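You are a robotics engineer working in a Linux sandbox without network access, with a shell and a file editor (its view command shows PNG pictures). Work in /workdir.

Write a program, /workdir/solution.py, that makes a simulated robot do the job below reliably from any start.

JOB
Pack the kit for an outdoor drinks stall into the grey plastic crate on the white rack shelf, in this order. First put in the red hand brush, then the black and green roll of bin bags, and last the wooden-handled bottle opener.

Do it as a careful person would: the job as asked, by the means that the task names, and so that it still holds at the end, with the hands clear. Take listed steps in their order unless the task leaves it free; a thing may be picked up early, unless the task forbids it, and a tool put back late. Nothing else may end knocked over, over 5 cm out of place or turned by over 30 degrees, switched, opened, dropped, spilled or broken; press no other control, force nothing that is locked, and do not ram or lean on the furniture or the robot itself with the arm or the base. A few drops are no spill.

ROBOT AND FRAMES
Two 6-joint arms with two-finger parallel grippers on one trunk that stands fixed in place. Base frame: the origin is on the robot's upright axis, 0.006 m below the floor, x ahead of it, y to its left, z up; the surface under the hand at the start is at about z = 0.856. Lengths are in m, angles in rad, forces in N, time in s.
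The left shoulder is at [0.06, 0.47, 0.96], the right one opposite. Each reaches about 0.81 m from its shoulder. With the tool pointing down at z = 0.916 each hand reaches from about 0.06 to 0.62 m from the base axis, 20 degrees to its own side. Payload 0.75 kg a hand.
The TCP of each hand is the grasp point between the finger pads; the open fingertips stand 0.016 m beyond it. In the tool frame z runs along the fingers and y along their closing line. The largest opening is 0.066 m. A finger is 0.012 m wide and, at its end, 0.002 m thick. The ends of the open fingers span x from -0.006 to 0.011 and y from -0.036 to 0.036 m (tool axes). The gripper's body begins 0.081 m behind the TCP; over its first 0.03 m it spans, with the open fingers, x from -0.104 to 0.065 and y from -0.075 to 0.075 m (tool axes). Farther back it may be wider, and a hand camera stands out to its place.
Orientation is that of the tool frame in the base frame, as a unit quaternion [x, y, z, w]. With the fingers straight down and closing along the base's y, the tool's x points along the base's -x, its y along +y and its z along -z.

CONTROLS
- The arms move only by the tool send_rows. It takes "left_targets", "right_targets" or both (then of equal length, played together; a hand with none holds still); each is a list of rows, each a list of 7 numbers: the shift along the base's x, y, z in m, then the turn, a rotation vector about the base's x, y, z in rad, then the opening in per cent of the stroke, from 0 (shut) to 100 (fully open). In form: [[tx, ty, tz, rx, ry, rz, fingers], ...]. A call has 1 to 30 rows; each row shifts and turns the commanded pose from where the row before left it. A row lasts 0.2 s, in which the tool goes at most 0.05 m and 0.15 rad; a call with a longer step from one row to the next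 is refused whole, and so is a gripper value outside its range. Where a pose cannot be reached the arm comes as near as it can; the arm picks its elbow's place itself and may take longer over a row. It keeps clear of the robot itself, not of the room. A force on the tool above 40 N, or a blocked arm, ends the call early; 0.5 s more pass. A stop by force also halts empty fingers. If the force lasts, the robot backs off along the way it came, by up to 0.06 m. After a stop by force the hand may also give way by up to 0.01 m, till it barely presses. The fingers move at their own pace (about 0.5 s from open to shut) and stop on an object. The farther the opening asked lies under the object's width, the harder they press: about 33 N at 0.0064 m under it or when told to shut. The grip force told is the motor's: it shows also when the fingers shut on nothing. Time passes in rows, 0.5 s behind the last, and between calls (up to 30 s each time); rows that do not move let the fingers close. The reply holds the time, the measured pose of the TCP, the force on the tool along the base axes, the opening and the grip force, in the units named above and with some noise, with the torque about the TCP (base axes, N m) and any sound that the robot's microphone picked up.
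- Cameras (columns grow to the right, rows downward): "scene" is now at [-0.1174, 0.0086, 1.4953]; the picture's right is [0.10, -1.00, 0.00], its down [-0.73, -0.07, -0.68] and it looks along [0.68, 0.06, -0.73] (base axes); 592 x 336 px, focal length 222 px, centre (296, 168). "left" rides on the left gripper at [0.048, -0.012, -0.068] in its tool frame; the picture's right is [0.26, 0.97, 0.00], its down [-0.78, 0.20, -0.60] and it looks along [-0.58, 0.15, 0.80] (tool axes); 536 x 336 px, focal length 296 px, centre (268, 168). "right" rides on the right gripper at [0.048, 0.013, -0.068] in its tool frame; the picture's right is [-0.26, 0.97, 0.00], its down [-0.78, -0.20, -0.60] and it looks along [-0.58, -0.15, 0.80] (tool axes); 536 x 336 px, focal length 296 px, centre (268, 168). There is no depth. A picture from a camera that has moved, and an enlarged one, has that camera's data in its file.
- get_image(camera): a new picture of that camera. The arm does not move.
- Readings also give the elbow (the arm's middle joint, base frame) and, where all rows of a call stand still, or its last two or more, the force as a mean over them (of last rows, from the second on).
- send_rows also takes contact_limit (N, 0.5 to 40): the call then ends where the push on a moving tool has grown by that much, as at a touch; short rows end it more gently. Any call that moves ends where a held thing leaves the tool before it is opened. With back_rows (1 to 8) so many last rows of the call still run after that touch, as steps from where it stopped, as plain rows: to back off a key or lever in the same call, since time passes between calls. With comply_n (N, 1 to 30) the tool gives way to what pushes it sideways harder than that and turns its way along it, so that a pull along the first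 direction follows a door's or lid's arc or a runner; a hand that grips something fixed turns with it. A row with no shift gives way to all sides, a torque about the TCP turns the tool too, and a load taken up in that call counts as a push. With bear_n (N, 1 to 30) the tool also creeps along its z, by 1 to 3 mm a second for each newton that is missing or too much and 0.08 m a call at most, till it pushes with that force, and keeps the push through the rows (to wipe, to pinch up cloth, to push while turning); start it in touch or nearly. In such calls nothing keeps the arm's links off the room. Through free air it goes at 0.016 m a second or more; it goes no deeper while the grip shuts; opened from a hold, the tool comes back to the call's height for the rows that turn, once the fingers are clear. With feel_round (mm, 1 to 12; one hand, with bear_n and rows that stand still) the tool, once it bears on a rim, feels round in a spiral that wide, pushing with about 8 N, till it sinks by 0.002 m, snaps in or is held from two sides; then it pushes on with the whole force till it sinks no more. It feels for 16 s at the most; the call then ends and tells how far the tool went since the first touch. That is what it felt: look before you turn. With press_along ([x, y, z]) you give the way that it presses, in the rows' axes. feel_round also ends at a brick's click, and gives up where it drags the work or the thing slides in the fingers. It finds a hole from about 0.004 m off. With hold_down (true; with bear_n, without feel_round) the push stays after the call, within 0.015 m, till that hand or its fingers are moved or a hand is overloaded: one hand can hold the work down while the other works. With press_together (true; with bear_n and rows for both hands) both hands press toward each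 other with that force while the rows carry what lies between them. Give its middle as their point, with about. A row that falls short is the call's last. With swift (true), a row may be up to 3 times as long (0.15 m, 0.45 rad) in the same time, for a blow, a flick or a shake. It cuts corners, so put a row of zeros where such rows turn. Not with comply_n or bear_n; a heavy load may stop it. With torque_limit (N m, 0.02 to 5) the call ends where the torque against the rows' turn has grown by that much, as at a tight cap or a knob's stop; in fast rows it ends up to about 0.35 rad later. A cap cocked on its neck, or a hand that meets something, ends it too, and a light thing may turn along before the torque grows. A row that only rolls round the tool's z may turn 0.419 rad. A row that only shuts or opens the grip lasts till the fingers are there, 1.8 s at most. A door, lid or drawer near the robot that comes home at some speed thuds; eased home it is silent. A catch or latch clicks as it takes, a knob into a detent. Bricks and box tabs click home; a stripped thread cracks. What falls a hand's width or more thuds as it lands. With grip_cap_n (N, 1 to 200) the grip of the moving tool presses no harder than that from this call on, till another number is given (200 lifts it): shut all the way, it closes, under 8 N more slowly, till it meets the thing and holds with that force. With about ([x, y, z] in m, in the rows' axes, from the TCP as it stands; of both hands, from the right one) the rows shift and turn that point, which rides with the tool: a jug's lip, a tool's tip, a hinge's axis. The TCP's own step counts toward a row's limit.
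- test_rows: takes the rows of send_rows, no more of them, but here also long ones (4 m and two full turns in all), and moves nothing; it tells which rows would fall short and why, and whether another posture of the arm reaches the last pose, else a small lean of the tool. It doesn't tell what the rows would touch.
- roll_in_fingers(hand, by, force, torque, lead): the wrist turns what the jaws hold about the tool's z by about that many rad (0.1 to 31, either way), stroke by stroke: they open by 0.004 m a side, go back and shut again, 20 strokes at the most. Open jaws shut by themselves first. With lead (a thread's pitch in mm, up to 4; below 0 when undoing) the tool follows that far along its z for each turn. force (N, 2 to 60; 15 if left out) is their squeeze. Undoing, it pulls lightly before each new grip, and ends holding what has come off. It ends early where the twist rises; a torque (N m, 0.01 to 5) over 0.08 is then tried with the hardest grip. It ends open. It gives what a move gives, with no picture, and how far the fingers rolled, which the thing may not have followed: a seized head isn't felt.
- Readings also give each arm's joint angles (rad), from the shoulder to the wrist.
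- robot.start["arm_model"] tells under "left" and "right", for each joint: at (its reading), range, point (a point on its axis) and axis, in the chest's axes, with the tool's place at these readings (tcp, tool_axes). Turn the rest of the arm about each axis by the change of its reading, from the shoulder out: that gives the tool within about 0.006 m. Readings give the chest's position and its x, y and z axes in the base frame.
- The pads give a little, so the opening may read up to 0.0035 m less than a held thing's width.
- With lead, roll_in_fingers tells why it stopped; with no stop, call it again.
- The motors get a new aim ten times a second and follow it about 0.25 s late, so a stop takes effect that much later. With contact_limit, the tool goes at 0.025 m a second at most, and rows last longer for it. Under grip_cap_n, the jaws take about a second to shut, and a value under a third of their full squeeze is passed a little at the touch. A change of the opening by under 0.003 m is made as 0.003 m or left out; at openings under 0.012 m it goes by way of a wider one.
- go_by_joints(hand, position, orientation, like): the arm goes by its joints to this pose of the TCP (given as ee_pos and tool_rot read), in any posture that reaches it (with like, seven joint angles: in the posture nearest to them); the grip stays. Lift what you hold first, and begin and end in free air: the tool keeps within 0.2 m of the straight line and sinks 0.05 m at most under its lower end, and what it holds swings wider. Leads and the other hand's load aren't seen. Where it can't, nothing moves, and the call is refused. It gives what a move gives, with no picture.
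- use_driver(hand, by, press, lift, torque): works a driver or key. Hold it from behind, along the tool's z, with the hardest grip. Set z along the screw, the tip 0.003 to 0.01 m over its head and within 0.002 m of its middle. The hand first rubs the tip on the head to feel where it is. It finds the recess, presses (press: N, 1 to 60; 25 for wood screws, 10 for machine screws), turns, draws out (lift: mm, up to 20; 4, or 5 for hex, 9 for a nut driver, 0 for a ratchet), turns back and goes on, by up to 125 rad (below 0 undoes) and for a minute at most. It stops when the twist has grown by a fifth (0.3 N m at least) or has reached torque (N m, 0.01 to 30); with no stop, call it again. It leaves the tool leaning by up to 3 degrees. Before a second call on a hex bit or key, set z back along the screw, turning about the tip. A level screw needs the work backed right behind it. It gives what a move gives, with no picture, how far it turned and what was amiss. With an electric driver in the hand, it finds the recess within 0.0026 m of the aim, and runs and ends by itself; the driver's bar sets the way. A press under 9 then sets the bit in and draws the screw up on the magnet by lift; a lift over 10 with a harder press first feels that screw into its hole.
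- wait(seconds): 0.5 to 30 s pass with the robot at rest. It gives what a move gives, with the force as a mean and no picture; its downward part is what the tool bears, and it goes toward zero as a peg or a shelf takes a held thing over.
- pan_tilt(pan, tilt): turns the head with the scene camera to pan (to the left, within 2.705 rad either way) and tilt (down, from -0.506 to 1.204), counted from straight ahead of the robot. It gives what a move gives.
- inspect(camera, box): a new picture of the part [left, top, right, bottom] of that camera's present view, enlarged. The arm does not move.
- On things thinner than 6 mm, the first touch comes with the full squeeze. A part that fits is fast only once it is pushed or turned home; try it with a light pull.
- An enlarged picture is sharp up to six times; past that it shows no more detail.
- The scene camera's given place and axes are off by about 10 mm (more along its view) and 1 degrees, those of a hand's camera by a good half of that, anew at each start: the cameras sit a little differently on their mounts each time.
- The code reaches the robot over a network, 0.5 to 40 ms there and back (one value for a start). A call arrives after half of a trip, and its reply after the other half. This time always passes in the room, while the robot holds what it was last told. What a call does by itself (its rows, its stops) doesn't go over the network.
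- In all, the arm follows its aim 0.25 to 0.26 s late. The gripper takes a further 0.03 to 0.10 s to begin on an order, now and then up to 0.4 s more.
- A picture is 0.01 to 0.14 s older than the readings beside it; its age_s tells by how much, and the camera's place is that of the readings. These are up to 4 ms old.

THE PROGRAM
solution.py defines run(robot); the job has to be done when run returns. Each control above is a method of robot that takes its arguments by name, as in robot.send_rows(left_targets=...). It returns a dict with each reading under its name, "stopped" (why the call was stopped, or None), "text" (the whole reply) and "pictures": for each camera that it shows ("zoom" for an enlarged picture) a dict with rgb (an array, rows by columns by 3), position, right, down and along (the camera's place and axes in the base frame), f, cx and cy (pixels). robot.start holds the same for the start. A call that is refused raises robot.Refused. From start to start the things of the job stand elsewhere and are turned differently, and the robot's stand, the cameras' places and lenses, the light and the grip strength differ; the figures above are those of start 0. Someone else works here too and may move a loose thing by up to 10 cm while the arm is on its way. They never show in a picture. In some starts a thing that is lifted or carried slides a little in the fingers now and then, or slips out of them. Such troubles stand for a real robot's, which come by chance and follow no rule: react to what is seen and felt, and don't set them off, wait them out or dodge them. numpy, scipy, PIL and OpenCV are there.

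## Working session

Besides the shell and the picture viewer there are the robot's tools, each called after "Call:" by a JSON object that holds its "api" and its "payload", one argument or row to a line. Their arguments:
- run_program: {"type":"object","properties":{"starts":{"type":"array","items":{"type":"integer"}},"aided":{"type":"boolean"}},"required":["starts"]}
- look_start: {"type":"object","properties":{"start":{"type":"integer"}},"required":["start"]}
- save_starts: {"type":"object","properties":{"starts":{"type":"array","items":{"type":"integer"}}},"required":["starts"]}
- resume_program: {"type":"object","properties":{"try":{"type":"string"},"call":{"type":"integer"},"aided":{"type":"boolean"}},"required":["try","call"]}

Start 0 reads:
t: 0.0
left_ee_pos: [0.3002, 0.4699, 1.157]
left_tool_rot: [-0.001, 1.0, 0.001, -0.004]
left_force: [0.3, -0.3, -0.1]
left_wrist_torque: [0.03, -0.01, -0.03]
left_width: 0.0659
left_grasp_force: 0.0
left_joint angles: [0.002, -0.337, 0.0, 1.588, -0.002, 1.901, 0.002]
left_elbow: [0.0169, 0.47, 1.2629]
right_ee_pos: [0.2999, -0.4695, 1.1575]
right_tool_rot: [-0.002, 1.0, 0.001, -0.004]
right_force: [-0.9, 0.1, 0.9]
right_wrist_torque: [0.0, -0.02, 0.01]
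right_width: 0.0659
right_grasp_force: 0.1
right_joint angles: [0.0, -0.337, 0.0, 1.588, 0.002, 1.899, -0.003]
right_elbow: [0.017, -0.4699, 1.2629]
chest position: [0.0001, 0.0001, 0.96]
chest axes: [[1.0, 0.0, 0.0], [0.0, 1.0, 0.0], [0.0, 0.0, 1.0]]
head pan, tilt: [0.096, 0.82]
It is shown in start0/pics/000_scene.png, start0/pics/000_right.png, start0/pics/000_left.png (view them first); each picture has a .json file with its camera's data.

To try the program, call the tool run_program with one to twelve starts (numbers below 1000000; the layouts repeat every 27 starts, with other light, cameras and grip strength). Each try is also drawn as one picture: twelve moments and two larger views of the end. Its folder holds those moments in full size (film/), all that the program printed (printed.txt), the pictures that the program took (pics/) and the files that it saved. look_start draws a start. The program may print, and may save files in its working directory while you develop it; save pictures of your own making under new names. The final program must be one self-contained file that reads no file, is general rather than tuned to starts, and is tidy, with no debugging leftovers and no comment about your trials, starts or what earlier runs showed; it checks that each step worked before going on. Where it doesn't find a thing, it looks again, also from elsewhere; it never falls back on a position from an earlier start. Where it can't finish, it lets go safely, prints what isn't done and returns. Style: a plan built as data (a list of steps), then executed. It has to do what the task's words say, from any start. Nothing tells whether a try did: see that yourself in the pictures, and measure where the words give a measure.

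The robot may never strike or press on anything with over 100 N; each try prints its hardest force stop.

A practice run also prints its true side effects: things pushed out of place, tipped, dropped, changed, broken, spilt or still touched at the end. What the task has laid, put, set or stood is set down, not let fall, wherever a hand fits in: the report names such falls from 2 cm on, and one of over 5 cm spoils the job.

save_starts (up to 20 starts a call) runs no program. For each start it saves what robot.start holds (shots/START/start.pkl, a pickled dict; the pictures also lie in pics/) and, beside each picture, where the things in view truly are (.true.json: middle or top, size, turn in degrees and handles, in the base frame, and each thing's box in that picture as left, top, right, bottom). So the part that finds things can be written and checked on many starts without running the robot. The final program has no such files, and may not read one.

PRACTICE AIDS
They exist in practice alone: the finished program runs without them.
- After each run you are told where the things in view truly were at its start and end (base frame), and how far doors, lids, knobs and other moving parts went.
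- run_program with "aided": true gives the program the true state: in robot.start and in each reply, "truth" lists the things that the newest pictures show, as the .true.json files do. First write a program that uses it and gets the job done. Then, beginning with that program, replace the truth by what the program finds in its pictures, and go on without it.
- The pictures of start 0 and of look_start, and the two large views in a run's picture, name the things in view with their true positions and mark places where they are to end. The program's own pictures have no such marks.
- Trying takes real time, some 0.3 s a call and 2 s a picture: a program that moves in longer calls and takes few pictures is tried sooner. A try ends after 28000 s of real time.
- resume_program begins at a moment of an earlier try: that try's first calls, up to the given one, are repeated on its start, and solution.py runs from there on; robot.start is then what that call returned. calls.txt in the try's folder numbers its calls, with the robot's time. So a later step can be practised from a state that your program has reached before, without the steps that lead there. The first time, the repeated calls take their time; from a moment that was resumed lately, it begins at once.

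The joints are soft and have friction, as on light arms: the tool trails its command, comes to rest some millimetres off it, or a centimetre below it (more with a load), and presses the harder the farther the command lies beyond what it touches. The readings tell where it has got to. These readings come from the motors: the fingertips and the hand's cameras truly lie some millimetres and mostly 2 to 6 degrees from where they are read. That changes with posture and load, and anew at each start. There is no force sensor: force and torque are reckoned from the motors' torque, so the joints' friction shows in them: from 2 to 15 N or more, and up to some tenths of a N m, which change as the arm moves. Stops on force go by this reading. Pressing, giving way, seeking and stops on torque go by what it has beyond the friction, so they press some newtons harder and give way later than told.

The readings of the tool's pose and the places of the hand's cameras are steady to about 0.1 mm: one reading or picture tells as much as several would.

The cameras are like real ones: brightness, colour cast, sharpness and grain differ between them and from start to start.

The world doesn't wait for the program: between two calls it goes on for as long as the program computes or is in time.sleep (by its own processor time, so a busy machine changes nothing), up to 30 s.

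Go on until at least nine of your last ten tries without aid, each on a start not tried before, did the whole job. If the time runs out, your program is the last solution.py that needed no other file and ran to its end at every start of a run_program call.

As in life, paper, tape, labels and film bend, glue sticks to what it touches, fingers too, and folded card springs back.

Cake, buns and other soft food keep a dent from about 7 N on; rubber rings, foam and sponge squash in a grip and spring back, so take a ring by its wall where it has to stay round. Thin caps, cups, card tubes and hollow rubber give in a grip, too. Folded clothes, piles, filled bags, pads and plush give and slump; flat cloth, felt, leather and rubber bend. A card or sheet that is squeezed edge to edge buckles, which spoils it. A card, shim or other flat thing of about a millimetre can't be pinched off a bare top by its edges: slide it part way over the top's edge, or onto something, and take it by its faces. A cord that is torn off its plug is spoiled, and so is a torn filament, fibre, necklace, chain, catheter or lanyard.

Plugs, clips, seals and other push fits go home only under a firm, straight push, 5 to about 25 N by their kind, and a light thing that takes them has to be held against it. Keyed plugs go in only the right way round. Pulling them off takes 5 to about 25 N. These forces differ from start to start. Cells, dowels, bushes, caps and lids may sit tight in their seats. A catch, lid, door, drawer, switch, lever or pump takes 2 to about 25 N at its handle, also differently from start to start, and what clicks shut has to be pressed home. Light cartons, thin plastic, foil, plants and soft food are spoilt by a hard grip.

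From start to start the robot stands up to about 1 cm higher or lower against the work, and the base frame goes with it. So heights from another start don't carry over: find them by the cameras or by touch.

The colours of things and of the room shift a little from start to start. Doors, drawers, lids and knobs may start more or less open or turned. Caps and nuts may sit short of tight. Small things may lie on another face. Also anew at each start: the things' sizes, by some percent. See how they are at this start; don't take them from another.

```bash
cd /workdir; ls -laR . | head -50; cat start0/pics/*.json; nproc; free -g; python3 -c "import numpy, scipy, cv2, PIL; print(numpy.__version__, scipy.__version__, cv2.__version__, PIL.__version__)"; pip list 2>/dev/null
```

```text
.:
total 16
drwxr-xr-x  4 agent agent 4096 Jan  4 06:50 .
drwxr-xr-x 22 root  root  4096 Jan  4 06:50 ..
drwxr-xr-x  2 agent agent 4096 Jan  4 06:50 pics
drwxr-xr-x  3 agent agent 4096 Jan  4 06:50 start0

./pics:
total 8
drwxr-xr-x 2 agent agent 4096 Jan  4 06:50 .
drwxr-xr-x 4 agent agent 4096 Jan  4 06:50 ..

./start0:
total 12
drwxr-xr-x 3 agent agent 4096 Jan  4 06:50 .
drwxr-xr-x 4 agent agent 4096 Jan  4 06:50 ..
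drwxr-xr-x 2 agent agent 4096 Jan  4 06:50 pics

./start0/pics:
total 760
drwxr-xr-x 2 agent agent   4096 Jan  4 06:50 .
drwxr-xr-x 3 agent agent   4096 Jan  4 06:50 ..
-rw-r--r-- 1 agent agent    197 Jan  1  1970 000_left.json
-rw-r--r-- 1 agent agent 241505 Jan  1  1970 000_left.png
-rw-r--r-- 1 agent agent    198 Jan  1  1970 000_right.json
-rw-r--r-- 1 agent agent 212139 Jan  1  1970 000_right.png
-rw-r--r-- 1 agent agent    199 Jan  1  1970 000_scene.json
-rw-r--r-- 1 agent agent 300571 Jan  1  1970 000_scene.png
{"position": [0.2541, 0.4577, 1.2261], "right": [-0.2591, 0.9659, 0.0061], "down": [0.7817, 0.206, 0.5887], "along": [0.5673, 0.1573, -0.8083], "f": 295.5, "cx": 268.0, "cy": 168.0, "age_s": 0.022}{"position": [0.2529, -0.4567, 1.2249], "right": [0.2497, 0.9683, 0.0007], "down": [0.7829, -0.2023, 0.5885], "along": [0.57, -0.1463, -0.8086], "f": 295.5, "cx": 268.0, "cy": 168.0, "age_s": 0.046}{"position": [-0.1174, 0.0086, 1.4953], "right": [0.0951, -0.9955, 0.0], "down": [-0.7275, -0.0695, -0.6826], "along": [0.6795, 0.0649, -0.7308], "f": 222.4, "cx": 296.0, "cy": 168.0, "age_s": 0.024}2
               total        used        free      shared  buff/cache   available
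Mem:               3           0           3           0           0           3
Swap:              0           0           0
2.3.5 1.16.1 4.12.0 12.3.0
```

View /workdir/start0/pics/000_scene.png

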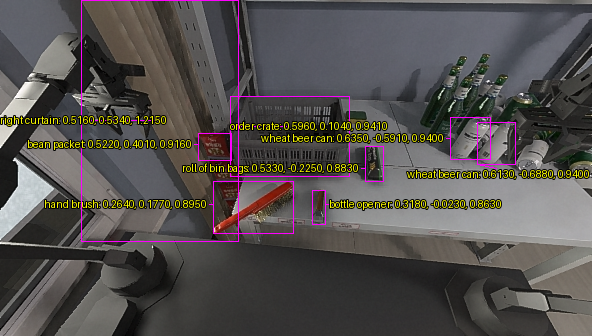

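View /workdir/start0/pics/000_right.png

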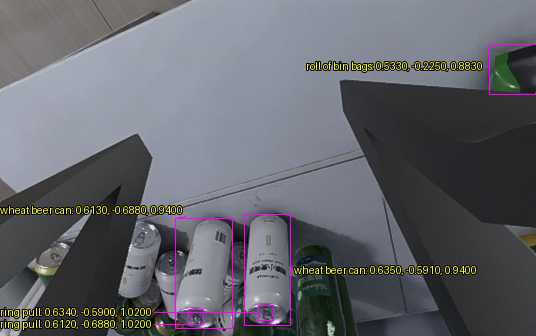

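View /workdir/start0/pics/000_left.png

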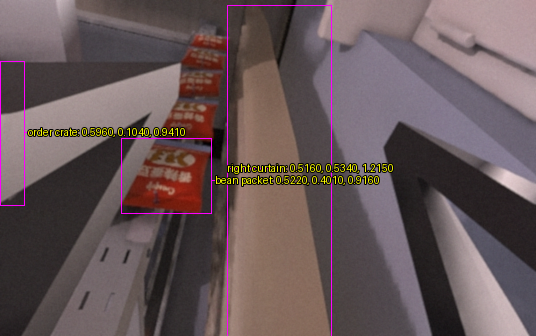

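Call:
{"api": "save_starts", "payload": {
  "starts": [0,1,2,3,4,5,6,7,8,9,10,11,12,13,14,15,16,17,18,19]
}}

```text
shots/0: start.pkl, pics/000_scene.true.json, pics/000_right.true.json, pics/000_left.true.json
shots/1: start.pkl, pics/000_scene.true.json, pics/000_right.true.json, pics/000_left.true.json
shots/2: start.pkl, pics/000_scene.true.json, pics/000_right.true.json, pics/000_left.true.json
shots/3: start.pkl, pics/000_scene.true.json, pics/000_right.true.json, pics/000_left.true.json
shots/4: start.pkl, pics/000_scene.true.json, pics/000_right.true.json, pics/000_left.true.json
shots/5: start.pkl, pics/000_scene.true.json, pics/000_right.true.json, pics/000_left.true.json
shots/6: start.pkl, pics/000_scene.true.json, pics/000_right.true.json, pics/000_left.true.json
shots/7: start.pkl, pics/000_scene.true.json, pics/000_right.true.json, pics/000_left.true.json
shots/8: start.pkl, pics/000_scene.true.json, pics/000_right.true.json, pics/000_left.true.json
shots/9: start.pkl, pics/000_scene.true.json, pics/000_right.true.json, pics/000_left.true.json
shots/10: start.pkl, pics/000_scene.true.json, pics/000_right.true.json, pics/000_left.true.json
shots/11: start.pkl, pics/000_scene.true.json, pics/000_right.true.json, pics/000_left.true.json
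shots/12: start.pkl, pics/000_scene.true.json, pics/000_right.true.json, pics/000_left.true.json
shots/13: start.pkl, pics/000_scene.true.json, pics/000_right.true.json, pics/000_left.true.json
shots/14: start.pkl, pics/000_scene.true.json, pics/000_right.true.json, pics/000_left.true.json
shots/15: start.pkl, pics/000_scene.true.json, pics/000_right.true.json, pics/000_left.true.json
shots/16: start.pkl, pics/000_scene.true.json, pics/000_right.true.json, pics/000_left.true.json
shots/17: start.pkl, pics/000_scene.true.json, pics/000_right.true.json, pics/000_left.true.json
shots/18: start.pkl, pics/000_scene.true.json, pics/000_right.true.json, pics/000_left.true.json
shots/19: start.pkl, pics/000_scene.true.json, pics/000_right.true.json, pics/000_left.true.json
```

Call:
{"api": "look_start", "payload": {
  "start": 1
}}

```text
t: 0.0
left_ee_pos: [0.3005, 0.4702, 1.1961]
left_tool_rot: [-0.001, 1.0, 0.001, -0.005]
left_force: [0.3, -0.4, 0.2]
left_wrist_torque: [-0.01, -0.01, 0.0]
left_width: 0.066
left_grasp_force: 0.0
left_joint angles: [0.0, -0.284, 0.0, 1.403, -0.002, 2.035, 0.002]
left_elbow: [0.0331, 0.47, 1.2648]
right_ee_pos: [0.2912, -0.2026, 1.1999]
right_tool_rot: [0.0, 1.0, -0.004, -0.002]
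right_force: [-0.5, 0.0, -1.5]
right_wrist_torque: [0.06, -0.06, -0.01]
right_width: 0.066
right_grasp_force: 0.0
right_joint angles: [0.859, 0.122, 0.0, 0.929, 0.0, 2.101, 0.857]
right_elbow: [0.1219, -0.3981, 1.2511]
chest position: [-0.0, -0.0, 0.9599]
chest axes: [[1.0, -0.0004, 0.0], [0.0004, 1.0, 0.0], [0.0, 0.0, 1.0]]
head pan, tilt: [-0.068, 0.871]
pictures: runs/002_start1/pics/000_scene.png, runs/002_start1/pics/000_right.png, runs/002_start1/pics/000_left.png
```

Call:
{"api": "save_starts", "payload": {
  "starts": [20,21,22,23,24,25,26,27,28,29,30,31,32,33,34,35,36,37,38,39]
}}

```text
shots/20: start.pkl, pics/000_scene.true.json, pics/000_right.true.json, pics/000_left.true.json
shots/21: start.pkl, pics/000_scene.true.json, pics/000_right.true.json, pics/000_left.true.json
shots/22: start.pkl, pics/000_scene.true.json, pics/000_right.true.json, pics/000_left.true.json
shots/23: start.pkl, pics/000_scene.true.json, pics/000_right.true.json, pics/000_left.true.json
shots/24: start.pkl, pics/000_scene.true.json, pics/000_right.true.json, pics/000_left.true.json
shots/25: start.pkl, pics/000_scene.true.json, pics/000_right.true.json, pics/000_left.true.json
shots/26: start.pkl, pics/000_scene.true.json, pics/000_right.true.json, pics/000_left.true.json
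shots/27: start.pkl, pics/000_scene.true.json, pics/000_right.true.json, pics/000_left.true.json
shots/28: start.pkl, pics/000_scene.true.json, pics/000_right.true.json, pics/000_left.true.json
shots/29: start.pkl, pics/000_scene.true.json, pics/000_right.true.json, pics/000_left.true.json
shots/30: start.pkl, pics/000_scene.true.json, pics/000_right.true.json, pics/000_left.true.json
shots/31: start.pkl, pics/000_scene.true.json, pics/000_right.true.json, pics/000_left.true.json
shots/32: start.pkl, pics/000_scene.true.json, pics/000_right.true.json, pics/000_left.true.json
shots/33: start.pkl, pics/000_scene.true.json, pics/000_right.true.json, pics/000_left.true.json
shots/34: start.pkl, pics/000_scene.true.json, pics/000_right.true.json, pics/000_left.true.json
shots/35: start.pkl, pics/000_scene.true.json, pics/000_right.true.json, pics/000_left.true.json
shots/36: start.pkl, pics/000_scene.true.json, pics/000_right.true.json, pics/000_left.true.json
shots/37: start.pkl, pics/000_scene.true.json, pics/000_right.true.json, pics/000_left.true.json
shots/38: start.pkl, pics/000_scene.true.json, pics/000_right.true.json, pics/000_left.true.json
shots/39: start.pkl, pics/000_scene.true.json, pics/000_right.true.json, pics/000_left.true.json
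```

```bash
cd /workdir; ls shots/0 shots/0/pics; cat shots/0/pics/000_scene.true.json; echo; python3 -c "
import pickle
d=pickle.load(open('shots/0/start.pkl','rb'))
for k,v in d.items():
    if k=='pictures':
        for c,p in v.items(): print(c,{a:(b.shape if a=='rgb' else b) for a,b in p.items()})
    else: print(k,repr(v))
"
```

```text
shots/0:
pics
start.pkl

shots/0/pics:
000_left.json
000_left.png
000_left.true.json
000_right.json
000_right.png
000_right.true.json
000_scene.json
000_scene.png
000_scene.true.json
{"time_s": 0.0, "things": [{"name": "hand brush", "centre": [0.264, 0.177, 0.895], "size": [0.284, 0.036, 0.078], "yaw": -43.0, "tilt": 0, "foot_top_z": [0.856, 0.934], "handles": [[0.202, 0.235, 0.919]], "box": [213, 181, 293, 233]}, {"name": "order crate", "centre": [0.596, 0.104, 0.941], "size": [0.4, 0.3, 0.17], "yaw": 94.0, "tilt": 0, "foot_top_z": [0.856, 1.026], "handles": [[0.608, -0.091, 1.011], [0.584, 0.298, 1.011]], "box": [230, 96, 349, 176]}, {"name": "roll of bin bags", "centre": [0.533, -0.225, 0.883], "size": [0.19, 0.05, 0.053], "yaw": 177.0, "tilt": 2, "foot_top_z": [0.855, 0.91], "box": [365, 146, 383, 181]}, {"name": "bottle opener", "centre": [0.318, -0.023, 0.863], "size": [0.136, 0.042, 0.014], "yaw": 176.0, "tilt": 0, "foot_top_z": [0.856, 0.87], "box": [312, 190, 325, 224]}, {"name": "right curtain", "centre": [0.516, 0.534, 1.215], "handles": [[0.452, 0.533, 1.286]], "moves": "slides", "axis": [1.0, 0.01, 0.0], "now": 0.6446, "shut_open": [0.0, 0.806], "box": [81, 0, 238, 241]}, {"name": "bean packet", "centre": [0.522, 0.401, 0.916], "size": [0.1, 0.029, 0.135], "yaw": -89.0, "tilt": 0, "foot_top_z": [0.849, 0.984], "box": [198, 133, 231, 160]}, {"name": "ring pull", "centre": [0.634, -0.59, 1.02], "handles": [[0.652, -0.594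, 1.021]], "moves": "turns", "axis": [-0.2, -0.98, 0.0], "pivot": [0.632, -0.59, 1.019], "now": -0.0, "shut_open": [0.0, 85.0]}, {"name": "ring pull", "centre": [0.612, -0.688, 1.02], "handles": [[0.63, -0.694, 1.021]], "moves": "turns", "axis": [-0.33, -0.94, 0.0], "pivot": [0.61, -0.687, 1.019], "now": -0.0, "shut_open": [0.0, 85.0]}, {"name": "wheat beer can", "centre": [0.635, -0.591, 0.94], "size": [0.066, 0.066, 0.167], "yaw": -101.0, "tilt": 0, "foot_top_z": [0.856, 1.023], "box": [450, 117, 490, 159]}, {"name": "wheat beer can", "centre": [0.613, -0.688, 0.94], "size": [0.066, 0.066, 0.167], "yaw": -109.0, "tilt": 0, "foot_top_z": [0.856, 1.023], "box": [477, 122, 515, 164]}]}
stopped None
text 't: 0.0\nleft_ee_pos: [0.3002, 0.4699, 1.157]\nleft_tool_rot: [-0.001, 1.0, 0.001, -0.004]\nleft_force: [0.3, -0.3, -0.1]\nleft_wrist_torque: [0.03, -0.01, -0.03]\nleft_width: 0.0659\nleft_grasp_force: 0.0\nleft_joint angles: [0.002, -0.337, 0.0, 1.588, -0.002, 1.901, 0.002]\nleft_elbow: [0.0169, 0.47, 1.2629]\nright_ee_pos: [0.2999, -0.4695, 1.1575]\nright_tool_rot: [-0.002, 1.0, 0.001, -0.004]\nright_force: [-0.9, 0.1, 0.9]\nright_wrist_torque: [0.0, -0.02, 0.01]\nright_width: 0.0659\nright_grasp_force: 0.1\nright_joint angles: [0.0, -0.337, 0.0, 1.588, 0.002, 1.899, -0.003]\nright_elbow: [0.017, -0.4699, 1.2629]\nchest position: [0.0001, 0.0001, 0.96]\nchest axes: [[1.0, 0.0, 0.0], [0.0, 1.0, 0.0], [0.0, 0.0, 1.0]]\nhead pan, tilt: [0.096, 0.82]'
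t 0.0
left_ee_pos [0.3002, 0.4699, 1.157]
left_tool_rot [-0.001, 1.0, 0.001, -0.004]
left_force [0.3, -0.3, -0.1]
left_wrist_torque [0.03, -0.01, -0.03]
left_width 0.0659
left_grasp_force 0.0
left_joint angles [0.002, -0.337, 0.0, 1.588, -0.002, 1.901, 0.002]
left_elbow [0.0169, 0.47, 1.2629]
right_ee_pos [0.2999, -0.4695, 1.1575]
right_tool_rot [-0.002, 1.0, 0.001, -0.004]
right_force [-0.9, 0.1, 0.9]
right_wrist_torque [0.0, -0.02, 0.01]
right_width 0.0659
right_grasp_force 0.1
right_joint angles [0.0, -0.337, 0.0, 1.588, 0.002, 1.899, -0.003]
right_elbow [0.017, -0.4699, 1.2629]
chest position [0.0001, 0.0001, 0.96]
chest axes [[1.0, 0.0, 0.0], [0.0, 1.0, 0.0], [0.0, 0.0, 1.0]]
head pan, tilt [0.096, 0.82]
scene {'position': array([-0.1174,  0.0086,  1.4953]), 'right': array([ 0.0951, -0.9955,  0.    ]), 'down': array([-0.7275, -0.0695, -0.6826]), 'along': array([ 0.6795,  0.0649, -0.7308]), 'f': 222.4, 'cx': 296.0, 'cy': 168.0, 'age_s': 0.024, 'rgb': (336, 592, 3)}
right {'position': array([ 0.2529, -0.4567,  1.2249]), 'right': array([2.497e-01, 9.683e-01, 7.000e-04]), 'down': array([ 0.7829, -0.2023,  0.5885]), 'along': array([ 0.57  , -0.1463, -0.8086]), 'f': 295.5, 'cx': 268.0, 'cy': 168.0, 'age_s': 0.046, 'rgb': (336, 536, 3)}
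left {'position': array([0.2541, 0.4577, 1.2261]), 'right': array([-0.2591,  0.9659,  0.0061]), 'down': array([0.7817, 0.206 , 0.5887]), 'along': array([ 0.5673,  0.1573, -0.8083]), 'f': 295.5, 'cx': 268.0, 'cy': 168.0, 'age_s': 0.022, 'rgb': (336, 536, 3)}
arm_model {'left': {'at': [0.00262, -0.33615, 0.0, 1.58825, -0.00175, 1.89979, 0.00227], 'range': [[-3.05433, 3.05433], [-1.81514, 1.22173], [0.0, 0.0], [0.03491, 3.10669], [-3.05433, 3.05433], [-1.8326, 2.19911], [-3.05433, 3.05433]], 'point': [[0.06, 0.47, -0.048], [0.06, 0.47, 0.0], [0.06, 0.47, 0.0], [0.0172, 0.4701, 0.3029], [0.2072, 0.4696, 0.3655], [0.3021, 0.4694, 0.3969], [0.3011, 0.4696, 0.2921]], 'axis': [[0.0, 0.0, -1.0], [0.0025, 1.0, 0.0], [0.0, 0.0, 0.0], [0.0025, 1.0, 0.0], [-0.9496, 0.0024, -0.3134], [0.002, 1.0, 0.0017], [0.0102, -0.0017, 0.9999]], 'slides': [False, False, False, False, False, False, False], 'tcp': [0.3002, 0.4697, 0.1971], 'tool_axes': [[-1.0, -0.0012, 0.0094], [-0.0011, 1.0, 0.0017], [-0.0094, 0.0017, -1.0]]}, 'right': {'at': [0.00052, -0.33755, 0.0, 1.58825, 0.00192, 1.89979, -0.00384], 'range': [[-3.05433, 3.05433], [-1.81514, 1.22173], [0.0, 0.0], [0.03491, 3.10669], [-3.05433, 3.05433], [-1.8326, 2.19911], [-3.05433, 3.05433]], 'point': [[0.06, -0.47, -0.0481], [0.06, -0.47, 0.0], [0.06, -0.47, 0.0], [0.0168, -0.47, 0.3028], [0.2066, -0.4699, 0.3657], [0.3016, -0.4699, 0.3972], [0.3007, -0.4697, 0.2925]], 'axis': [[0.0, 0.0, 1.0], [-0.0006, 1.0, 0.0], [0.0, 0.0, 0.0], [-0.0006, 1.0, 0.0], [0.9492, 0.0005, 0.3148], [-0.0012, 1.0, 0.0019], [-0.0087, 0.0019, -1.0]], 'slides': [False, False, False, False, False, False, False], 'tcp': [0.2999, -0.4695, 0.1975], 'tool_axes': [[-1.0, -0.0042, 0.0079], [-0.0042, 1.0, 0.0019], [-0.0079, 0.0019, -1.0]]}}
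```

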